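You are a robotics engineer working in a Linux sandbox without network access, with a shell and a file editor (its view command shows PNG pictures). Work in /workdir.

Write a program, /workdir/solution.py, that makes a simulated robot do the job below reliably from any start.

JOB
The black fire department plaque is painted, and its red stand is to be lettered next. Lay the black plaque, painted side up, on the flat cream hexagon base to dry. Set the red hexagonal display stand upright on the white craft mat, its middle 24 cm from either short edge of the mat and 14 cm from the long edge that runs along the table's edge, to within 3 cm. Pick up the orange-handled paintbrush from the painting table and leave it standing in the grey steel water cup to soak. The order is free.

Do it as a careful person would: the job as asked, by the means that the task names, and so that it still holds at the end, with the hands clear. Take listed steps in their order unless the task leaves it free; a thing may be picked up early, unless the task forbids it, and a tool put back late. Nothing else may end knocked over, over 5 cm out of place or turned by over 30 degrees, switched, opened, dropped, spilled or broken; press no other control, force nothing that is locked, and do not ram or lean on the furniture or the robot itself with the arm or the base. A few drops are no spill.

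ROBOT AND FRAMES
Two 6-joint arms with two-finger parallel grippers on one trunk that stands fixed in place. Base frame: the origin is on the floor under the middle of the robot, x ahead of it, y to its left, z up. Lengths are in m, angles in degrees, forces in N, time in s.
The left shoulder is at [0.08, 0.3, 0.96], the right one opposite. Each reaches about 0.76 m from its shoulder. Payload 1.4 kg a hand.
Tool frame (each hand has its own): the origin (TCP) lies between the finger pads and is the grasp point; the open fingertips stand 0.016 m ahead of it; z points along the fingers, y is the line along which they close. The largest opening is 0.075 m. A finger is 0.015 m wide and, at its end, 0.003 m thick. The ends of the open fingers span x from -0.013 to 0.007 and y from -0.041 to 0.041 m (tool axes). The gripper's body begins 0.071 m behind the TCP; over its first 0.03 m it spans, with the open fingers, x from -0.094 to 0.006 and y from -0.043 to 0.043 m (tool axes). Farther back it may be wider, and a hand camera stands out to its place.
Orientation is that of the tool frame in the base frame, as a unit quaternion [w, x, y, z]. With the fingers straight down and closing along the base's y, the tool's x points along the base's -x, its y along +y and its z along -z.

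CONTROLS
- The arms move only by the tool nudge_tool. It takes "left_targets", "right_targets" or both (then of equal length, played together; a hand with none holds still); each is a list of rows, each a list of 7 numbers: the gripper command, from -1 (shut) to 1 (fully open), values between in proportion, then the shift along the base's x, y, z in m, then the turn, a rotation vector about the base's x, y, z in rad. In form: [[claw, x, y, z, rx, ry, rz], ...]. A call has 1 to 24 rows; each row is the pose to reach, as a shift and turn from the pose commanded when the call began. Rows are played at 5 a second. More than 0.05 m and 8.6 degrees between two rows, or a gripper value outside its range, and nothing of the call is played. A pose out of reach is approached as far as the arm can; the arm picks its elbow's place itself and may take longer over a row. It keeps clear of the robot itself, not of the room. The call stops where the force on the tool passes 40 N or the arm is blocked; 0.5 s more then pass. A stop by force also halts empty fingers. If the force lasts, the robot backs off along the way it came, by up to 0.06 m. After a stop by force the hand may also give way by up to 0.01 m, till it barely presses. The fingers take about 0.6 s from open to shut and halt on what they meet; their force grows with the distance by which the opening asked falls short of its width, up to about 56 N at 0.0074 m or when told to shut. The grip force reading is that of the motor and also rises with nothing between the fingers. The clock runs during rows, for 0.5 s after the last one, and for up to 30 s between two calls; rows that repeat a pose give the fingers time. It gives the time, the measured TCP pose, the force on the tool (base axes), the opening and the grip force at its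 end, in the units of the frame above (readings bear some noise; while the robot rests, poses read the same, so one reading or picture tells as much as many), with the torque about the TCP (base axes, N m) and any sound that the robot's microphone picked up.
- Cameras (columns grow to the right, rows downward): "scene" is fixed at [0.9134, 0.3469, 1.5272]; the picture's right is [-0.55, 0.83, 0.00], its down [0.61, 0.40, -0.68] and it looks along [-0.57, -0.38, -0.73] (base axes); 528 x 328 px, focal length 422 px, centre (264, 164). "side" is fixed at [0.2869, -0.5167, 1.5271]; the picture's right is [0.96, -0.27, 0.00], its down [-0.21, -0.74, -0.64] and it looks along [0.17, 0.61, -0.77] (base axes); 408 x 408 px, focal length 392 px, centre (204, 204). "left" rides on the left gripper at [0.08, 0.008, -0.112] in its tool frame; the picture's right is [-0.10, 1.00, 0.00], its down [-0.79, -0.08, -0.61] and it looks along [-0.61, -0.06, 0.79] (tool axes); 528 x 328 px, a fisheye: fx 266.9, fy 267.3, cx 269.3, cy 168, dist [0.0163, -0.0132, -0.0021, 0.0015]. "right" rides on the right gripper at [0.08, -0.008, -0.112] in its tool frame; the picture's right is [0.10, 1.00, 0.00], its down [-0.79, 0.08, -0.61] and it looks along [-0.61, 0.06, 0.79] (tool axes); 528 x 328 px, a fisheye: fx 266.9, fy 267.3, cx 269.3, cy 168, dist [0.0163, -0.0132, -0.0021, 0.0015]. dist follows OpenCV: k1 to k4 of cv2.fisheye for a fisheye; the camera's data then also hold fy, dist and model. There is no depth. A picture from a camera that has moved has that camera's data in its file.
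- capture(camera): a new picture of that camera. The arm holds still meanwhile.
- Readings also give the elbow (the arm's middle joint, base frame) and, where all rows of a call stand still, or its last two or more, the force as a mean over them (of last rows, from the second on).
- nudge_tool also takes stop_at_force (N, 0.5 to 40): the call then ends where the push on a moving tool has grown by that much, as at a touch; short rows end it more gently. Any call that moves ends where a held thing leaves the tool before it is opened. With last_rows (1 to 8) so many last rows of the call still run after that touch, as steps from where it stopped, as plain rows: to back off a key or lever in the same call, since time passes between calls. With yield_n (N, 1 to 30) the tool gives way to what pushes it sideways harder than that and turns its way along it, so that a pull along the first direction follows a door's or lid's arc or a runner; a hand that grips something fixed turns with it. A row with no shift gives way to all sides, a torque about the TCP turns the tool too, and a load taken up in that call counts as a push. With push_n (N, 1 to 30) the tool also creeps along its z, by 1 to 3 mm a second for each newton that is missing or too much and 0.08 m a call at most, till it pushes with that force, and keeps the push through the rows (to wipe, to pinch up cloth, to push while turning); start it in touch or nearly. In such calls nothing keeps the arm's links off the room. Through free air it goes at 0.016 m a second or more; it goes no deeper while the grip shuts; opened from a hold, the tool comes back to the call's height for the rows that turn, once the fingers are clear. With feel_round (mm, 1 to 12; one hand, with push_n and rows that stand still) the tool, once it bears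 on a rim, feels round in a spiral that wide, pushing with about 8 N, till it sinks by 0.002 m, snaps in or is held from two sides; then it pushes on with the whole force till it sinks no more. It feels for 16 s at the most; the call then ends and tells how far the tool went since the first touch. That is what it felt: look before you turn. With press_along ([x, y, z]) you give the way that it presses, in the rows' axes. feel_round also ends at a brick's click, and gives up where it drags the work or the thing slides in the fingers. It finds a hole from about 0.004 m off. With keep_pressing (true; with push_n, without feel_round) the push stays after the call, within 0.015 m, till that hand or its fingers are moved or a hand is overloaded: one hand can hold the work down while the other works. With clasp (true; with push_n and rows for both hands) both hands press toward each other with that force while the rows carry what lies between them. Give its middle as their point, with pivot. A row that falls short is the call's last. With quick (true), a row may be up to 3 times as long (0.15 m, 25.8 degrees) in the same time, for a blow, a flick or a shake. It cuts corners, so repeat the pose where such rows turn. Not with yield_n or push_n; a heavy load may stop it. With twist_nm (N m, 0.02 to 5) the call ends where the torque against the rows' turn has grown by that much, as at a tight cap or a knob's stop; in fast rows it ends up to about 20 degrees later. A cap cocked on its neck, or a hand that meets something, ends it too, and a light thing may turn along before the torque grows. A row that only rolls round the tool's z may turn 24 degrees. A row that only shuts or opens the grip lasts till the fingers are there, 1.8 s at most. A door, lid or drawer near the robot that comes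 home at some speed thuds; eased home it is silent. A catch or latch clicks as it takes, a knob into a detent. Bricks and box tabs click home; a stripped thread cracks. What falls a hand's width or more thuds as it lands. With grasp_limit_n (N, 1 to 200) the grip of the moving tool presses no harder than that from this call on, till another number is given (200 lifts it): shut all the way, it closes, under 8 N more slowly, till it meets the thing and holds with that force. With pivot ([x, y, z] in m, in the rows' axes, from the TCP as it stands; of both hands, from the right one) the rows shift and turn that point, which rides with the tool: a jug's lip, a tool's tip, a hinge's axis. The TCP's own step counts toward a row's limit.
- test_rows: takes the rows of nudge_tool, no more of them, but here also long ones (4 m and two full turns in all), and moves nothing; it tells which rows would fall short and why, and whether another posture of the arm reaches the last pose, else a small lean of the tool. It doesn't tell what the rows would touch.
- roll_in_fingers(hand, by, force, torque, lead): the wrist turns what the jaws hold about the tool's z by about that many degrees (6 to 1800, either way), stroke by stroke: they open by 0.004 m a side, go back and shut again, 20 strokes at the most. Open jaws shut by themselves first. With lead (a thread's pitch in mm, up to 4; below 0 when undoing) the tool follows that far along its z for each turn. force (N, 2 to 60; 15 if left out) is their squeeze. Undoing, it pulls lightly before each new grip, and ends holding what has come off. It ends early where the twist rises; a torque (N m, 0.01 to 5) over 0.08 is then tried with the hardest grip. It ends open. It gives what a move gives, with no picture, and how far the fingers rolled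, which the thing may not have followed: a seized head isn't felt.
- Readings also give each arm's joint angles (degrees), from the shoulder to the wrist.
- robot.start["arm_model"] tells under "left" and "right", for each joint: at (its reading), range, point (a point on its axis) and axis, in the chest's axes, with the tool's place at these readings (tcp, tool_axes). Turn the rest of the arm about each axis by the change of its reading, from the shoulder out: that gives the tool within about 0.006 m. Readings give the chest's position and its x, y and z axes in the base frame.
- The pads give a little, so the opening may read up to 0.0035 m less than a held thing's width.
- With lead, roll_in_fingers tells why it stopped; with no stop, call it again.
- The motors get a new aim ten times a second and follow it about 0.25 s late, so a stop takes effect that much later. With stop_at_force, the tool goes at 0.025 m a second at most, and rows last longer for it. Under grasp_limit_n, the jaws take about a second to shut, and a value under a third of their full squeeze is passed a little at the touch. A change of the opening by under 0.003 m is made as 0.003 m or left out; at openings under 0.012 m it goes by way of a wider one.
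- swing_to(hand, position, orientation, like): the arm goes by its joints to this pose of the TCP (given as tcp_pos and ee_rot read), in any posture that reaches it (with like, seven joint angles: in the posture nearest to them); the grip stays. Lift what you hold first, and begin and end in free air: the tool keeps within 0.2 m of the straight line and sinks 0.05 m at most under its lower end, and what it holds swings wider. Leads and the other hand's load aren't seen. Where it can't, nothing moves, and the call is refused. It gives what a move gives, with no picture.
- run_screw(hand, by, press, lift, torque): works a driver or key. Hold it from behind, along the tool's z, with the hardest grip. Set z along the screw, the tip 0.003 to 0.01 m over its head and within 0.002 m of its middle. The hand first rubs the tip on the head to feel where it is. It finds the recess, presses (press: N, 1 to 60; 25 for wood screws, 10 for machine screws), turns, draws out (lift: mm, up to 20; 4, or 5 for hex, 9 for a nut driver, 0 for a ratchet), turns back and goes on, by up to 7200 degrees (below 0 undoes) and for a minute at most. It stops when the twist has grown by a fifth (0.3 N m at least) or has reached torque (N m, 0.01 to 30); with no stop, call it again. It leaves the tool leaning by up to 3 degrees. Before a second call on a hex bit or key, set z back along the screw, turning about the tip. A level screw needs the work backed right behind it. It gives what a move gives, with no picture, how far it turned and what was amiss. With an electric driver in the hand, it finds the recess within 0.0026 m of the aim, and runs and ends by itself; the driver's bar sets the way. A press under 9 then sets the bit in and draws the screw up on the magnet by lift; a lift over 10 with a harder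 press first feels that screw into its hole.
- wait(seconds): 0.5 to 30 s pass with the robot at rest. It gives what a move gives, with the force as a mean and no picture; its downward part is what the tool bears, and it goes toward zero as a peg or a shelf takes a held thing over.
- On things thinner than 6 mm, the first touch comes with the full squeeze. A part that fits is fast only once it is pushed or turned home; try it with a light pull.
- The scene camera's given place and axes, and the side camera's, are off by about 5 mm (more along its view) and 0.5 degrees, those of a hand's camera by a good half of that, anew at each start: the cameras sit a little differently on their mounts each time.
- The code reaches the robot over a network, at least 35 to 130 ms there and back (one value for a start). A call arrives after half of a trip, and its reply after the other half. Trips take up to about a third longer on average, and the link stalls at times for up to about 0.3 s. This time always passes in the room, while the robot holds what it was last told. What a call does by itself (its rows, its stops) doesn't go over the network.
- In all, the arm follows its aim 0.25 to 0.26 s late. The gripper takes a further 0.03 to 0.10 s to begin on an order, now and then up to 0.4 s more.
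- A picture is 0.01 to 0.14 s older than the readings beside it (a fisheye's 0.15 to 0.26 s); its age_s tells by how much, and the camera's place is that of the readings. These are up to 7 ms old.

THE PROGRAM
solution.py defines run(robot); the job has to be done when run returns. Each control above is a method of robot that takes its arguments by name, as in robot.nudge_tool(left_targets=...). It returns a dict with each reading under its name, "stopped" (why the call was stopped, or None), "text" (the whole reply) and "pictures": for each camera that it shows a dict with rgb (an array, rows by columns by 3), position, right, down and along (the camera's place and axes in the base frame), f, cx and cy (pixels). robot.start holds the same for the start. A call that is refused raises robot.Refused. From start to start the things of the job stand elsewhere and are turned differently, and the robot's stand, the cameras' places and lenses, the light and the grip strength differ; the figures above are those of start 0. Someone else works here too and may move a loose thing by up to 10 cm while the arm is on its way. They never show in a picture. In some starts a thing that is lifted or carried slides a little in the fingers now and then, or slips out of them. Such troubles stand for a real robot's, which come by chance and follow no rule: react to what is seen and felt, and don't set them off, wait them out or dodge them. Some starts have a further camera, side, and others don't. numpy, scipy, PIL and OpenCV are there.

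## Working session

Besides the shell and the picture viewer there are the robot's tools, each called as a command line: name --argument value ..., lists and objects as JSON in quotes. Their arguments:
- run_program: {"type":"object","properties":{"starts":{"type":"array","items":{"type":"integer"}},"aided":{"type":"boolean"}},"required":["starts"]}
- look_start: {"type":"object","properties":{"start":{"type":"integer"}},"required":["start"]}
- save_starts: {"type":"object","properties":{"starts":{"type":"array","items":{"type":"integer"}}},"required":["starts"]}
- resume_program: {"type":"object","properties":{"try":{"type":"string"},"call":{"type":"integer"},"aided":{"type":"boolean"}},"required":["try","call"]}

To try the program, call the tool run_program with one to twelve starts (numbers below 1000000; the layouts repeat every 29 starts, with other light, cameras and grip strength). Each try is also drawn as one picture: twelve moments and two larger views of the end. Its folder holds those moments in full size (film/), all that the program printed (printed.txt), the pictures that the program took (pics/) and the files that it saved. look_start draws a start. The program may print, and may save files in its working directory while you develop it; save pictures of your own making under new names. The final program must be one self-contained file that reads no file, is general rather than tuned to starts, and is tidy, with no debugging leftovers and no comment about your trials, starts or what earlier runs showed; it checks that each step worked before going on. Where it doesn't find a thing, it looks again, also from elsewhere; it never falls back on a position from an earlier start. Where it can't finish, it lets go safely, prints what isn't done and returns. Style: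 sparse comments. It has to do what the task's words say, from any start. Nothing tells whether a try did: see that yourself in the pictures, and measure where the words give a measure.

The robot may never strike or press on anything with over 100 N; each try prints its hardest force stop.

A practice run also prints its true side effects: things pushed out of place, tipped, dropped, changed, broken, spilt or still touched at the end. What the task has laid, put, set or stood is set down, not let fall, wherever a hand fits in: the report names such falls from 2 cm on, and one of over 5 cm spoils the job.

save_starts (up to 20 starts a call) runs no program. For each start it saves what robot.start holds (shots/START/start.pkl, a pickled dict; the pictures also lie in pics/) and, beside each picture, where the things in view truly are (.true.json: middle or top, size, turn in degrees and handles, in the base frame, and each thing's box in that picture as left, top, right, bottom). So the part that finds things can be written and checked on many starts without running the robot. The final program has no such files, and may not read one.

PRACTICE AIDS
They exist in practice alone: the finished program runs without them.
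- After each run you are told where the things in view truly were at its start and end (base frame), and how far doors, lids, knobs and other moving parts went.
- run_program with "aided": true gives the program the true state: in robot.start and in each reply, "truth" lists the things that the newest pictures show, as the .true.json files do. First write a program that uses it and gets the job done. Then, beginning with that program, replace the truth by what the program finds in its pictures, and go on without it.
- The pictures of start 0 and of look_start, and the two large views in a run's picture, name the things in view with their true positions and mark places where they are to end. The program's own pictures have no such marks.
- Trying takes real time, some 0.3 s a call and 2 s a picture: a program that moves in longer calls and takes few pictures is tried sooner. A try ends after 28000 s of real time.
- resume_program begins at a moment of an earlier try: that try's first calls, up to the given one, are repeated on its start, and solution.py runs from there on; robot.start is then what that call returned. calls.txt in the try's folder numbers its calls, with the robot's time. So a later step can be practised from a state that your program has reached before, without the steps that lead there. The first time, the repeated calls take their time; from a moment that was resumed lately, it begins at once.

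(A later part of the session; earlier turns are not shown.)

run_program --starts '[100,101,102,103,104,105,106,107,108,109]'

```text
start 100: the program ran to its end; ended at 210 s after 159 calls; force stops 0; side effects: none; picture: runs/021_start100/film.png
truly, at the start (base frame, m): black plaque middle [0.421, 0.064, 0.764], turned -69.0 degrees; bare hexagon base middle [0.594, 0.127, 0.769], turned -45.0 degrees; red display stand middle [0.466, 0.281, 0.799], turned -47.0 degrees; craft mat top [0.445, 0.092, 0.762], turned -45.0 degrees; round brush middle [0.494, -0.084, 0.766], turned -86.0 degrees; steel water cup middle [0.651, -0.228, 0.805], turned -43.0 degrees; crumpled paper towel middle [0.389, 0.326, 0.772], its own corners [[0.406, 0.304, 0.77], [0.412, 0.338, 0.769], [0.371, 0.346, 0.764], [0.365, 0.316, 0.769]], 57% lying open; used paper towel middle [0.435, 0.39, 0.772], its own corners [[0.468, 0.382, 0.767], [0.439, 0.421, 0.773], [0.41, 0.408, 0.763], [0.424, 0.362, 0.766]], 71% lying open; paint palette middle [0.35, 0.209, 0.767], turned -24.0 degrees; monkey bust middle [0.533, 0.379, 0.806], turned -45.0 degrees; black bottle cap middle [0.498, 0.395, 0.766], turned -45.0 degrees; rescue worker figure middle [0.502, 0.454, 0.792], turned -45.0 degrees; tape scrap middle [0.566, -0.202, 0.762], its own corners [[0.553, -0.219, 0.76], [0.587, -0.196, 0.762], [0.578, -0.184, 0.762], [0.545, -0.207, 0.76]], 100% lying open; explorer figure middle [0.59, 0.361, 0.791], turned -45.0 degrees; bottle cap middle [0.622, 0.316, 0.831], turned -129.0 degrees; thinner bottle middle [0.622, 0.316, 0.794], turned -129.0 degrees
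truly, at the end (base frame, m): black plaque middle [0.597, 0.132, 0.778], turned -77.0 degrees; bare hexagon base middle [0.593, 0.132, 0.769], turned -46.0 degrees; red display stand middle [0.447, 0.087, 0.799], turned -76.0 degrees; craft mat top [0.445, 0.092, 0.762], turned -45.0 degrees; round brush middle [0.665, -0.213, 0.836], turned -137.0 degrees; steel water cup middle [0.651, -0.228, 0.805], turned -43.0 degrees; crumpled paper towel middle [0.389, 0.326, 0.772], its own corners [[0.406, 0.304, 0.77], [0.412, 0.338, 0.769], [0.371, 0.346, 0.764], [0.365, 0.316, 0.769]], 57% lying open; paint palette middle [0.35, 0.209, 0.767], turned -24.0 degrees; used paper towel middle [0.435, 0.39, 0.772], its own corners [[0.468, 0.382, 0.767], [0.439, 0.421, 0.773], [0.41, 0.408, 0.763], [0.424, 0.362, 0.766]], 71% lying open; monkey bust middle [0.533, 0.379, 0.806], turned -45.0 degrees; black bottle cap middle [0.498, 0.395, 0.766], turned -45.0 degrees; rescue worker figure middle [0.502, 0.454, 0.792], turned -45.0 degrees; bottle cap middle [0.622, 0.316, 0.831], turned -129.0 degrees; tape scrap middle [0.566, -0.202, 0.762], its own corners [[0.553, -0.219, 0.76], [0.587, -0.196, 0.762], [0.578, -0.184, 0.762], [0.545, -0.207, 0.76]], 100% lying open; explorer figure middle [0.59, 0.361, 0.791], turned -45.0 degrees; nozzle cap middle [0.651, 0.238, 0.891], turned -100.0 degrees

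start 101: the program ran to its end; ended at 271 s after 197 calls; force stops 0; side effects: none; picture: runs/021_start101/film.png
truly, at the start (base frame, m): black plaque middle [0.38, 0.063, 0.764], turned -49.0 degrees; bare hexagon base middle [0.523, 0.127, 0.769], turned -45.0 degrees; red display stand middle [0.401, 0.278, 0.799], turned 146.0 degrees; craft mat top [0.375, 0.092, 0.762], turned -45.0 degrees; round brush middle [0.513, 0.005, 0.766], turned 100.0 degrees; steel water cup middle [0.691, -0.19, 0.805], turned -34.0 degrees; monkey bust middle [0.462, 0.379, 0.806], turned -45.0 degrees; crumpled paper towel middle [0.318, 0.326, 0.772], its own corners [[0.335, 0.304, 0.77], [0.342, 0.338, 0.769], [0.3, 0.346, 0.764], [0.295, 0.316, 0.769]], 57% lying open; used paper towel middle [0.364, 0.39, 0.772], its own corners [[0.397, 0.382, 0.767], [0.369, 0.421, 0.773], [0.339, 0.408, 0.763], [0.353, 0.362, 0.766]], 71% lying open; black bottle cap middle [0.427, 0.395, 0.766], turned -45.0 degrees; bottle cap middle [0.551, 0.316, 0.831], turned -129.0 degrees; explorer figure middle [0.519, 0.361, 0.791], turned -45.0 degrees; thinner bottle middle [0.551, 0.316, 0.794], turned -129.0 degrees; tape scrap middle [0.495, -0.202, 0.762], its own corners [[0.483, -0.219, 0.76], [0.516, -0.196, 0.762], [0.507, -0.184, 0.762], [0.474, -0.207, 0.76]], 100% lying open; paint palette middle [0.28, 0.209, 0.767], turned -24.0 degrees; nozzle cap middle [0.58, 0.238, 0.891], turned -100.0 degrees
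truly, at the end (base frame, m): black plaque middle [0.523, 0.13, 0.778], turned -45.0 degrees; bare hexagon base middle [0.523, 0.127, 0.769], turned -45.0 degrees; red display stand middle [0.393, 0.093, 0.799], turned 115.0 degrees; craft mat top [0.375, 0.092, 0.762], turned -45.0 degrees; round brush middle [0.708, -0.202, 0.836], turned 140.0 degrees; steel water cup middle [0.691, -0.19, 0.805], turned -34.0 degrees; crumpled paper towel middle [0.318, 0.326, 0.772], its own corners [[0.335, 0.304, 0.77], [0.342, 0.338, 0.769], [0.3, 0.346, 0.764], [0.295, 0.316, 0.769]], 57% lying open; paint palette middle [0.277, 0.207, 0.767], turned -25.0 degrees; used paper towel middle [0.364, 0.39, 0.772], its own corners [[0.397, 0.382, 0.767], [0.369, 0.421, 0.773], [0.339, 0.408, 0.763], [0.353, 0.362, 0.766]], 71% lying open; monkey bust middle [0.462, 0.379, 0.806], turned -45.0 degrees; black bottle cap middle [0.427, 0.395, 0.766], turned -45.0 degrees; rescue worker figure middle [0.431, 0.454, 0.792], turned -45.0 degrees; bottle cap middle [0.551, 0.316, 0.831], turned -129.0 degrees; tape scrap middle [0.495, -0.202, 0.762], its own corners [[0.483, -0.219, 0.76], [0.516, -0.196, 0.762], [0.507, -0.184, 0.762], [0.474, -0.207, 0.76]], 100% lying open; nozzle cap middle [0.58, 0.238, 0.891], turned -100.0 degrees; explorer figure middle [0.519, 0.361, 0.791], turned -45.0 degrees
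Trouble: the plaque is not where it was
Trouble: the left hand has met something

start 102: the program ran to its end; ended at 222 s after 171 calls; force stops 0; side effects: none; picture: runs/021_start102/film.png
truly, at the start (base frame, m): black plaque middle [0.351, 0.034, 0.764], turned 140.0 degrees; bare hexagon base middle [0.517, 0.161, 0.769], turned 140.0 degrees; red display stand middle [0.43, 0.258, 0.799], turned -36.0 degrees; craft mat top [0.375, 0.092, 0.762], turned -45.0 degrees; round brush middle [0.455, 0.001, 0.766], turned 68.0 degrees; steel water cup middle [0.659, -0.255, 0.805], turned -37.0 degrees; monkey bust middle [0.462, 0.379, 0.806], turned -45.0 degrees; crumpled paper towel middle [0.318, 0.326, 0.772], its own corners [[0.335, 0.304, 0.77], [0.342, 0.338, 0.769], [0.3, 0.346, 0.764], [0.295, 0.316, 0.769]], 57% lying open; used paper towel middle [0.364, 0.39, 0.772], its own corners [[0.397, 0.382, 0.767], [0.369, 0.421, 0.773], [0.339, 0.408, 0.763], [0.353, 0.362, 0.766]], 71% lying open; black bottle cap middle [0.427, 0.395, 0.766], turned -45.0 degrees; bottle cap middle [0.551, 0.316, 0.831], turned -129.0 degrees; explorer figure middle [0.519, 0.361, 0.791], turned -45.0 degrees; thinner bottle middle [0.551, 0.316, 0.794], turned -129.0 degrees; tape scrap middle [0.495, -0.202, 0.762], its own corners [[0.483, -0.219, 0.76], [0.516, -0.196, 0.762], [0.507, -0.184, 0.762], [0.474, -0.207, 0.76]], 100% lying open; rescue worker figure middle [0.431, 0.454, 0.792], turned -45.0 degrees; paint palette middle [0.28, 0.209, 0.767], turned -24.0 degrees
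truly, at the end (base frame, m): black plaque middle [0.515, 0.162, 0.778], turned 134.0 degrees; bare hexagon base middle [0.517, 0.16, 0.769], turned 140.0 degrees; red display stand middle [0.378, 0.09, 0.799], turned -64.0 degrees; craft mat top [0.375, 0.092, 0.762], turned -45.0 degrees; round brush middle [0.659, -0.277, 0.836], turned 70.0 degrees; steel water cup middle [0.659, -0.255, 0.805], turned -37.0 degrees; crumpled paper towel middle [0.318, 0.326, 0.772], its own corners [[0.335, 0.304, 0.77], [0.342, 0.338, 0.769], [0.3, 0.346, 0.764], [0.295, 0.316, 0.769]], 57% lying open; paint palette middle [0.28, 0.209, 0.767], turned -24.0 degrees; used paper towel middle [0.364, 0.39, 0.772], its own corners [[0.397, 0.382, 0.767], [0.369, 0.421, 0.773], [0.339, 0.408, 0.763], [0.353, 0.362, 0.766]], 71% lying open; monkey bust middle [0.462, 0.379, 0.806], turned -45.0 degrees; black bottle cap middle [0.427, 0.395, 0.766], turned -45.0 degrees; rescue worker figure middle [0.431, 0.454, 0.792], turned -45.0 degrees; bottle cap middle [0.551, 0.316, 0.831], turned -129.0 degrees; nozzle cap middle [0.58, 0.238, 0.891], turned -100.0 degrees; explorer figure middle [0.519, 0.361, 0.791], turned -45.0 degrees; tape scrap middle [0.495, -0.202, 0.762], its own corners [[0.483, -0.219, 0.76], [0.516, -0.196, 0.762], [0.507, -0.184, 0.762], [0.474, -0.207, 0.76]], 100% lying open
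Trouble: the plaque is not where it was

start 103: the program ran to its end; ended at 263 s after 195 calls; force stops 0; side effects: none; picture: runs/021_start103/film.png
truly, at the start (base frame, m): black plaque middle [0.313, 0.083, 0.764], turned -7.0 degrees; bare hexagon base middle [0.488, 0.163, 0.769], turned -45.0 degrees; red display stand middle [0.395, 0.293, 0.799], turned -36.0 degrees; craft mat top [0.339, 0.127, 0.762], turned -45.0 degrees; round brush middle [0.478, 0.041, 0.766], turned 100.0 degrees; steel water cup middle [0.563, -0.229, 0.805], turned -126.0 degrees; bottle cap middle [0.516, 0.351, 0.831], turned -129.0 degrees; monkey bust middle [0.427, 0.414, 0.806], turned -45.0 degrees; nozzle cap middle [0.544, 0.274, 0.891], turned -100.0 degrees; thinner bottle middle [0.516, 0.351, 0.794], turned -129.0 degrees; water squeeze bottle middle [0.544, 0.274, 0.819], turned -100.0 degrees; crumpled paper towel middle [0.283, 0.361, 0.772], its own corners [[0.3, 0.34, 0.77], [0.306, 0.373, 0.769], [0.264, 0.382, 0.764], [0.259, 0.352, 0.769]], 57% lying open; bottle cap middle [0.54, 0.232, 0.824], turned -133.0 degrees; explorer figure middle [0.484, 0.396, 0.791], turned -45.0 degrees; black bottle cap middle [0.392, 0.431, 0.766], turned -45.0 degrees; used paper towel middle [0.329, 0.426, 0.772], its own corners [[0.362, 0.417, 0.767], [0.333, 0.456, 0.773], [0.304, 0.443, 0.763], [0.318, 0.397, 0.766]], 71% lying open
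truly, at the end (base frame, m): black plaque middle [0.487, 0.164, 0.778], turned 16.0 degrees; bare hexagon base middle [0.488, 0.163, 0.769], turned -45.0 degrees; red display stand middle [0.342, 0.124, 0.799], turned -65.0 degrees; craft mat top [0.339, 0.127, 0.762], turned -45.0 degrees; round brush middle [0.57, -0.249, 0.836], turned 108.0 degrees; steel water cup middle [0.563, -0.229, 0.805], turned -127.0 degrees; crumpled paper towel middle [0.283, 0.361, 0.772], its own corners [[0.3, 0.34, 0.77], [0.306, 0.373, 0.769], [0.264, 0.382, 0.764], [0.259, 0.352, 0.769]], 57% lying open; paint palette middle [0.244, 0.244, 0.767], turned -24.0 degrees; used paper towel middle [0.329, 0.426, 0.772], its own corners [[0.362, 0.417, 0.767], [0.333, 0.456, 0.773], [0.304, 0.443, 0.763], [0.318, 0.397, 0.766]], 71% lying open; monkey bust middle [0.427, 0.414, 0.806], turned -45.0 degrees; black bottle cap middle [0.392, 0.431, 0.766], turned -45.0 degrees; nozzle cap middle [0.544, 0.274, 0.891], turned -100.0 degrees; bottle cap middle [0.516, 0.351, 0.831], turned -129.0 degrees; rescue worker figure middle [0.396, 0.49, 0.792], turned -45.0 degrees; explorer figure middle [0.484, 0.396, 0.791], turned -45.0 degrees; thinner bottle middle [0.516, 0.351, 0.794], turned -129.0 degrees
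Trouble: the plaque is not where it was

start 104: the program ran to its end; ended at 224 s after 177 calls; force stops 0; side effects: none; picture: runs/021_start104/film.png
truly, at the start (base frame, m): black plaque middle [0.387, 0.047, 0.764], turned -139.0 degrees; bare hexagon base middle [0.482, 0.162, 0.769], turned 28.0 degrees; red display stand middle [0.414, 0.274, 0.799], turned -40.0 degrees; craft mat top [0.375, 0.092, 0.762], turned -45.0 degrees; round brush middle [0.472, -0.033, 0.766], turned 38.0 degrees; steel water cup middle [0.595, -0.216, 0.805], turned 108.0 degrees; monkey bust middle [0.462, 0.379, 0.806], turned -45.0 degrees; crumpled paper towel middle [0.318, 0.326, 0.772], its own corners [[0.335, 0.304, 0.77], [0.342, 0.338, 0.769], [0.3, 0.346, 0.764], [0.295, 0.316, 0.769]], 57% lying open; used paper towel middle [0.364, 0.39, 0.772], its own corners [[0.397, 0.382, 0.767], [0.369, 0.421, 0.773], [0.339, 0.408, 0.763], [0.353, 0.362, 0.766]], 71% lying open; black bottle cap middle [0.427, 0.395, 0.766], turned -45.0 degrees; bottle cap middle [0.551, 0.316, 0.831], turned -129.0 degrees; explorer figure middle [0.519, 0.361, 0.791], turned -45.0 degrees; tape scrap middle [0.495, -0.202, 0.762], its own corners [[0.483, -0.219, 0.76], [0.516, -0.196, 0.762], [0.507, -0.184, 0.762], [0.474, -0.207, 0.76]], 100% lying open; thinner bottle middle [0.551, 0.316, 0.794], turned -129.0 degrees; paint palette middle [0.28, 0.209, 0.767], turned -24.0 degrees; rescue worker figure middle [0.431, 0.454, 0.792], turned -45.0 degrees
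truly, at the end (base frame, m): black plaque middle [0.483, 0.158, 0.778], turned -154.0 degrees; bare hexagon base middle [0.481, 0.162, 0.769], turned 28.0 degrees; red display stand middle [0.378, 0.088, 0.799], turned -77.0 degrees; craft mat top [0.375, 0.092, 0.762], turned -45.0 degrees; round brush middle [0.596, -0.237, 0.836], turned 83.0 degrees; steel water cup middle [0.595, -0.216, 0.805], turned 108.0 degrees; crumpled paper towel middle [0.318, 0.326, 0.772], its own corners [[0.335, 0.304, 0.77], [0.342, 0.338, 0.769], [0.3, 0.346, 0.764], [0.295, 0.316, 0.769]], 57% lying open; paint palette middle [0.28, 0.209, 0.767], turned -24.0 degrees; used paper towel middle [0.364, 0.39, 0.772], its own corners [[0.397, 0.382, 0.767], [0.369, 0.421, 0.773], [0.339, 0.408, 0.763], [0.353, 0.362, 0.766]], 71% lying open; monkey bust middle [0.462, 0.379, 0.806], turned -45.0 degrees; black bottle cap middle [0.427, 0.395, 0.766], turned -45.0 degrees; rescue worker figure middle [0.431, 0.454, 0.792], turned -45.0 degrees; bottle cap middle [0.551, 0.316, 0.831], turned -129.0 degrees; tape scrap middle [0.495, -0.202, 0.762], its own corners [[0.483, -0.219, 0.76], [0.516, -0.196, 0.762], [0.507, -0.184, 0.762], [0.474, -0.207, 0.76]], 100% lying open; nozzle cap middle [0.58, 0.238, 0.891], turned -100.0 degrees; explorer figure middle [0.519, 0.361, 0.791], turned -45.0 degrees
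Trouble: stopped in row 5 (left hand): the held thing left the tool; the commanded pose is now the measured one

start 105: the program ran to its end; ended at 226 s after 164 calls; force stops 0; side effects: none; picture: runs/021_start105/film.png
truly, at the start (base frame, m): black plaque middle [0.395, 0.132, 0.764], turned 152.0 degrees; bare hexagon base middle [0.559, 0.163, 0.769], turned -45.0 degrees; red display stand middle [0.466, 0.293, 0.799], turned -36.0 degrees; craft mat top [0.41, 0.127, 0.762], turned -45.0 degrees; round brush middle [0.491, 0.008, 0.766], turned -110.0 degrees; steel water cup middle [0.671, -0.176, 0.805], turned 66.0 degrees; crumpled paper towel middle [0.354, 0.361, 0.772], its own corners [[0.37, 0.34, 0.77], [0.377, 0.373, 0.769], [0.335, 0.382, 0.764], [0.33, 0.352, 0.769]], 57% lying open; paint palette middle [0.315, 0.244, 0.767], turned -24.0 degrees; used paper towel middle [0.399, 0.426, 0.772], its own corners [[0.432, 0.417, 0.767], [0.404, 0.456, 0.773], [0.374, 0.443, 0.763], [0.389, 0.397, 0.766]], 71% lying open; monkey bust middle [0.498, 0.414, 0.806], turned -45.0 degrees; black bottle cap middle [0.462, 0.431, 0.766], turned -45.0 degrees; bottle cap middle [0.587, 0.351, 0.831], turned -129.0 degrees; explorer figure middle [0.555, 0.396, 0.791], turned -45.0 degrees; thinner bottle middle [0.587, 0.351, 0.794], turned -129.0 degrees; nozzle cap middle [0.615, 0.274, 0.891], turned -100.0 degrees; tape scrap middle [0.53, -0.166, 0.762], its own corners [[0.518, -0.184, 0.76], [0.551, -0.161, 0.762], [0.543, -0.149, 0.762], [0.51, -0.172, 0.76]], 100% lying open
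truly, at the end (base frame, m): black plaque middle [0.559, 0.165, 0.778], turned 135.0 degrees; bare hexagon base middle [0.559, 0.162, 0.769], turned -45.0 degrees; red display stand middle [0.41, 0.123, 0.799], turned -56.0 degrees; craft mat top [0.41, 0.127, 0.762], turned -45.0 degrees; round brush middle [0.678, -0.155, 0.836], turned -102.0 degrees; steel water cup middle [0.671, -0.176, 0.805], turned 66.0 degrees; paint palette middle [0.315, 0.244, 0.767], turned -24.0 degrees; crumpled paper towel middle [0.354, 0.361, 0.772], its own corners [[0.37, 0.34, 0.77], [0.377, 0.373, 0.769], [0.335, 0.382, 0.764], [0.33, 0.352, 0.769]], 57% lying open; used paper towel middle [0.399, 0.426, 0.772], its own corners [[0.432, 0.417, 0.767], [0.404, 0.456, 0.773], [0.374, 0.443, 0.763], [0.389, 0.397, 0.766]], 71% lying open; monkey bust middle [0.498, 0.414, 0.806], turned -45.0 degrees; black bottle cap middle [0.462, 0.431, 0.766], turned -45.0 degrees; rescue worker figure middle [0.467, 0.49, 0.792], turned -45.0 degrees; bottle cap middle [0.587, 0.351, 0.831], turned -129.0 degrees; nozzle cap middle [0.615, 0.274, 0.891], turned -100.0 degrees; explorer figure middle [0.555, 0.396, 0.791], turned -45.0 degrees; tape scrap middle [0.53, -0.166, 0.762], its own corners [[0.518, -0.184, 0.76], [0.551, -0.161, 0.762], [0.543, -0.149, 0.762], [0.51, -0.172, 0.76]], 100% lying open

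start 106: the program ran to its end; ended at 223 s after 170 calls; force stops 0; side effects: none; picture: runs/021_start106/film.png
truly, at the start (base frame, m): black plaque middle [0.297, 0.091, 0.764], turned 23.0 degrees; bare hexagon base middle [0.477, 0.165, 0.769], turned 128.0 degrees; red display stand middle [0.37, 0.311, 0.799], turned 48.0 degrees; craft mat top [0.339, 0.127, 0.762], turned -45.0 degrees; round brush middle [0.38, 0.035, 0.766], turned 35.0 degrees; steel water cup middle [0.513, -0.132, 0.805], turned 19.0 degrees; bottle cap middle [0.516, 0.351, 0.831], turned -129.0 degrees; monkey bust middle [0.427, 0.414, 0.806], turned -45.0 degrees; nozzle cap middle [0.544, 0.274, 0.891], turned -100.0 degrees; thinner bottle middle [0.516, 0.351, 0.794], turned -129.0 degrees; water squeeze bottle middle [0.544, 0.274, 0.819], turned -100.0 degrees; bottle cap middle [0.54, 0.232, 0.824], turned -133.0 degrees; crumpled paper towel middle [0.283, 0.361, 0.772], its own corners [[0.3, 0.34, 0.77], [0.306, 0.373, 0.769], [0.264, 0.382, 0.764], [0.259, 0.352, 0.769]], 57% lying open; explorer figure middle [0.484, 0.396, 0.791], turned -45.0 degrees; black bottle cap middle [0.392, 0.431, 0.766], turned -45.0 degrees; used paper towel middle [0.329, 0.426, 0.772], its own corners [[0.362, 0.417, 0.767], [0.333, 0.456, 0.773], [0.304, 0.443, 0.763], [0.318, 0.397, 0.766]], 71% lying open
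truly, at the end (base frame, m): black plaque middle [0.48, 0.164, 0.778], turned 17.0 degrees; bare hexagon base middle [0.478, 0.165, 0.769], turned 128.0 degrees; red display stand middle [0.337, 0.126, 0.799], turned 13.0 degrees; craft mat top [0.339, 0.127, 0.762], turned -45.0 degrees; round brush middle [0.51, -0.152, 0.836], turned 76.0 degrees; steel water cup middle [0.513, -0.132, 0.805], turned 19.0 degrees; crumpled paper towel middle [0.283, 0.361, 0.772], its own corners [[0.3, 0.34, 0.77], [0.306, 0.373, 0.769], [0.264, 0.382, 0.764], [0.259, 0.352, 0.769]], 57% lying open; paint palette middle [0.244, 0.244, 0.767], turned -24.0 degrees; used paper towel middle [0.329, 0.426, 0.772], its own corners [[0.362, 0.417, 0.767], [0.333, 0.456, 0.773], [0.304, 0.443, 0.763], [0.318, 0.397, 0.766]], 71% lying open; monkey bust middle [0.427, 0.414, 0.806], turned -45.0 degrees; black bottle cap middle [0.392, 0.431, 0.766], turned -45.0 degrees; nozzle cap middle [0.544, 0.274, 0.891], turned -100.0 degrees; bottle cap middle [0.516, 0.351, 0.831], turned -129.0 degrees; rescue worker figure middle [0.396, 0.49, 0.792], turned -45.0 degrees; explorer figure middle [0.484, 0.396, 0.791], turned -45.0 degrees; thinner bottle middle [0.516, 0.351, 0.794], turned -129.0 degrees
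Trouble: the plaque is not where it was

start 107: the program ran to its end; ended at 204 s after 159 calls; force stops 0; side effects: none; picture: runs/021_start107/film.png
truly, at the start (base frame, m): black plaque middle [0.432, -0.026, 0.764], turned -107.0 degrees; bare hexagon base middle [0.559, 0.092, 0.769], turned -45.0 degrees; red display stand middle [0.466, 0.223, 0.799], turned -36.0 degrees; craft mat top [0.41, 0.057, 0.762], turned -45.0 degrees; round brush middle [0.569, -0.037, 0.766], turned 46.0 degrees; steel water cup middle [0.651, -0.305, 0.805], turned 110.0 degrees; crumpled paper towel middle [0.354, 0.291, 0.772], its own corners [[0.37, 0.269, 0.77], [0.377, 0.302, 0.769], [0.335, 0.311, 0.764], [0.33, 0.281, 0.769]], 57% lying open; used paper towel middle [0.399, 0.355, 0.772], its own corners [[0.432, 0.347, 0.767], [0.404, 0.386, 0.773], [0.374, 0.373, 0.763], [0.389, 0.327, 0.766]], 71% lying open; monkey bust middle [0.498, 0.343, 0.806], turned -45.0 degrees; black bottle cap middle [0.462, 0.36, 0.766], turned -45.0 degrees; rescue worker figure middle [0.467, 0.419, 0.792], turned -45.0 degrees; tape scrap middle [0.53, -0.237, 0.762], its own corners [[0.518, -0.255, 0.76], [0.551, -0.232, 0.762], [0.543, -0.22, 0.762], [0.51, -0.242, 0.76]], 100% lying open; paint palette middle [0.315, 0.174, 0.767], turned -24.0 degrees; explorer figure middle [0.555, 0.326, 0.791], turned -45.0 degrees; bottle cap middle [0.587, 0.281, 0.831], turned -129.0 degrees; thinner bottle middle [0.587, 0.281, 0.794], turned -129.0 degrees
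truly, at the end (base frame, m): black plaque middle [0.561, 0.099, 0.778], turned -66.0 degrees; bare hexagon base middle [0.558, 0.097, 0.769], turned -46.0 degrees; red display stand middle [0.409, 0.053, 0.799], turned -67.0 degrees; craft mat top [0.41, 0.057, 0.762], turned -45.0 degrees; round brush middle [0.63, -0.311, 0.835], turned 16.0 degrees; steel water cup middle [0.651, -0.305, 0.805], turned 110.0 degrees; crumpled paper towel middle [0.354, 0.291, 0.772], its own corners [[0.37, 0.269, 0.77], [0.377, 0.302, 0.769], [0.335, 0.311, 0.764], [0.33, 0.281, 0.769]], 57% lying open; used paper towel middle [0.399, 0.355, 0.772], its own corners [[0.432, 0.347, 0.767], [0.404, 0.386, 0.773], [0.374, 0.373, 0.763], [0.389, 0.327, 0.766]], 71% lying open; paint palette middle [0.315, 0.174, 0.767], turned -24.0 degrees; monkey bust middle [0.498, 0.343, 0.806], turned -45.0 degrees; black bottle cap middle [0.462, 0.36, 0.766], turned -45.0 degrees; rescue worker figure middle [0.467, 0.419, 0.792], turned -45.0 degrees; tape scrap middle [0.53, -0.237, 0.762], its own corners [[0.518, -0.255, 0.76], [0.551, -0.232, 0.762], [0.543, -0.22, 0.762], [0.51, -0.242, 0.76]], 100% lying open; bottle cap middle [0.587, 0.281, 0.831], turned -129.0 degrees; explorer figure middle [0.555, 0.326, 0.791], turned -45.0 degrees; bottle cap middle [0.579, 0.398, 0.827], turned -75.0 degrees

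start 108: the program ran to its end; ended at 229 s after 186 calls; force stops 0; side effects: none; picture: runs/021_start108/film.png
truly, at the start (base frame, m): black plaque middle [0.353, 0.073, 0.764], turned 179.0 degrees; bare hexagon base middle [0.554, 0.107, 0.769], turned -135.0 degrees; red display stand middle [0.437, 0.248, 0.799], turned -49.0 degrees; craft mat top [0.375, 0.092, 0.762], turned -45.0 degrees; round brush middle [0.452, -0.015, 0.766], turned -167.0 degrees; steel water cup middle [0.652, -0.191, 0.805], turned -131.0 degrees; monkey bust middle [0.462, 0.379, 0.806], turned -45.0 degrees; crumpled paper towel middle [0.318, 0.326, 0.772], its own corners [[0.335, 0.304, 0.77], [0.342, 0.338, 0.769], [0.3, 0.346, 0.764], [0.295, 0.316, 0.769]], 57% lying open; used paper towel middle [0.364, 0.39, 0.772], its own corners [[0.397, 0.382, 0.767], [0.369, 0.421, 0.773], [0.339, 0.408, 0.763], [0.353, 0.362, 0.766]], 71% lying open; black bottle cap middle [0.427, 0.395, 0.766], turned -45.0 degrees; bottle cap middle [0.551, 0.316, 0.831], turned -129.0 degrees; explorer figure middle [0.519, 0.361, 0.791], turned -45.0 degrees; thinner bottle middle [0.551, 0.316, 0.794], turned -129.0 degrees; tape scrap middle [0.495, -0.202, 0.762], its own corners [[0.483, -0.219, 0.76], [0.516, -0.196, 0.762], [0.507, -0.184, 0.762], [0.474, -0.207, 0.76]], 100% lying open; rescue worker figure middle [0.431, 0.454, 0.792], turned -45.0 degrees; nozzle cap middle [0.58, 0.238, 0.891], turned -100.0 degrees
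truly, at the end (base frame, m): black plaque middle [0.551, 0.11, 0.778], turned 146.0 degrees; bare hexagon base middle [0.555, 0.107, 0.769], turned -135.0 degrees; red display stand middle [0.378, 0.088, 0.799], turned -80.0 degrees; craft mat top [0.375, 0.092, 0.762], turned -45.0 degrees; round brush middle [0.672, -0.195, 0.836], turned 163.0 degrees; steel water cup middle [0.652, -0.191, 0.805], turned -131.0 degrees; crumpled paper towel middle [0.318, 0.326, 0.772], its own corners [[0.335, 0.304, 0.77], [0.342, 0.338, 0.769], [0.3, 0.346, 0.764], [0.295, 0.316, 0.769]], 57% lying open; paint palette middle [0.28, 0.209, 0.767], turned -24.0 degrees; used paper towel middle [0.364, 0.39, 0.772], its own corners [[0.397, 0.382, 0.767], [0.369, 0.421, 0.773], [0.339, 0.408, 0.763], [0.353, 0.362, 0.766]], 71% lying open; monkey bust middle [0.462, 0.379, 0.806], turned -45.0 degrees; black bottle cap middle [0.427, 0.395, 0.766], turned -45.0 degrees; rescue worker figure middle [0.431, 0.454, 0.792], turned -45.0 degrees; bottle cap middle [0.551, 0.316, 0.831], turned -129.0 degrees; nozzle cap middle [0.58, 0.238, 0.891], turned -100.0 degrees; explorer figure middle [0.519, 0.361, 0.791], turned -45.0 degrees; tape scrap middle [0.495, -0.202, 0.762], its own corners [[0.483, -0.219, 0.76], [0.516, -0.196, 0.762], [0.507, -0.184, 0.762], [0.474, -0.207, 0.76]], 100% lying open
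Trouble: the plaque is not where it was
Trouble: the brush is not where it was

start 109: the program ran to its end; ended at 255 s after 198 calls; force stops 0; side effects: none; picture: runs/021_start109/film.png
truly, at the start (base frame, m): black plaque middle [0.376, 0.13, 0.764], turned -75.0 degrees; bare hexagon base middle [0.523, 0.198, 0.769], turned -45.0 degrees; red display stand middle [0.43, 0.329, 0.799], turned -36.0 degrees; craft mat top [0.375, 0.163, 0.762], turned -45.0 degrees; round brush middle [0.47, 0.063, 0.766], turned -159.0 degrees; steel water cup middle [0.636, -0.227, 0.805], turned 58.0 degrees; crumpled paper towel middle [0.318, 0.397, 0.772], its own corners [[0.335, 0.375, 0.77], [0.342, 0.408, 0.769], [0.3, 0.417, 0.764], [0.295, 0.387, 0.769]], 57% lying open; paint palette middle [0.28, 0.28, 0.767], turned -24.0 degrees; nozzle cap middle [0.58, 0.309, 0.891], turned -100.0 degrees; bottle cap middle [0.551, 0.387, 0.831], turned -129.0 degrees; monkey bust middle [0.462, 0.45, 0.806], turned -45.0 degrees; bottle cap middle [0.576, 0.268, 0.824], turned -133.0 degrees; water squeeze bottle middle [0.58, 0.309, 0.819], turned -100.0 degrees; used paper towel middle [0.364, 0.461, 0.772], its own corners [[0.397, 0.453, 0.767], [0.369, 0.492, 0.773], [0.339, 0.479, 0.763], [0.353, 0.433, 0.766]], 71% lying open; thinner bottle middle [0.551, 0.387, 0.794], turned -129.0 degrees; yellow paint bottle middle [0.576, 0.268, 0.79], turned -133.0 degrees
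truly, at the end (base frame, m): black plaque middle [0.523, 0.198, 0.778], turned -164.0 degrees; bare hexagon base middle [0.523, 0.198, 0.769], turned -45.0 degrees; red display stand middle [0.379, 0.16, 0.799], turned -67.0 degrees; craft mat top [0.375, 0.163, 0.762], turned -45.0 degrees; round brush middle [0.654, -0.236, 0.837], turned 164.0 degrees; steel water cup middle [0.636, -0.227, 0.805], turned 58.0 degrees; paint palette middle [0.28, 0.28, 0.767], turned -24.0 degrees; crumpled paper towel middle [0.318, 0.397, 0.772], its own corners [[0.335, 0.375, 0.77], [0.342, 0.408, 0.769], [0.3, 0.417, 0.764], [0.295, 0.387, 0.769]], 57% lying open; used paper towel middle [0.364, 0.461, 0.772], its own corners [[0.397, 0.453, 0.767], [0.369, 0.492, 0.773], [0.339, 0.479, 0.763], [0.353, 0.433, 0.766]], 71% lying open; monkey bust middle [0.462, 0.45, 0.806], turned -45.0 degrees; black bottle cap middle [0.427, 0.466, 0.766], turned -45.0 degrees; nozzle cap middle [0.58, 0.309, 0.891], turned -100.0 degrees; bottle cap middle [0.551, 0.387, 0.831], turned -129.0 degrees; bottle cap middle [0.576, 0.268, 0.824], turned -133.0 degrees; rescue worker figure middle [0.431, 0.525, 0.792], turned -45.0 degrees; thinner bottle middle [0.551, 0.387, 0.794], turned -129.0 degrees
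Trouble: the brush is not where it was
```

```bash
cd /workdir && md5sum solution.py old/final_a.py && ls runs | tail -15 && ls runs/021_start101 && cat runs/021_start101/printed.txt
```

```text
5cbe0984ff8109497f4477030011fac2  solution.py
5cbe0984ff8109497f4477030011fac2  old/final_a.py
019_start55
019_start57
020_start40
020_start45
020_start69
021_start100
021_start101
021_start102
021_start103
021_start104
021_start105
021_start106
021_start107
021_start108
021_start109
calls.txt
film
film.png
pics
printed.txt
solution.py
Trouble: the plaque is not where it was
Trouble: the left hand has met something
```

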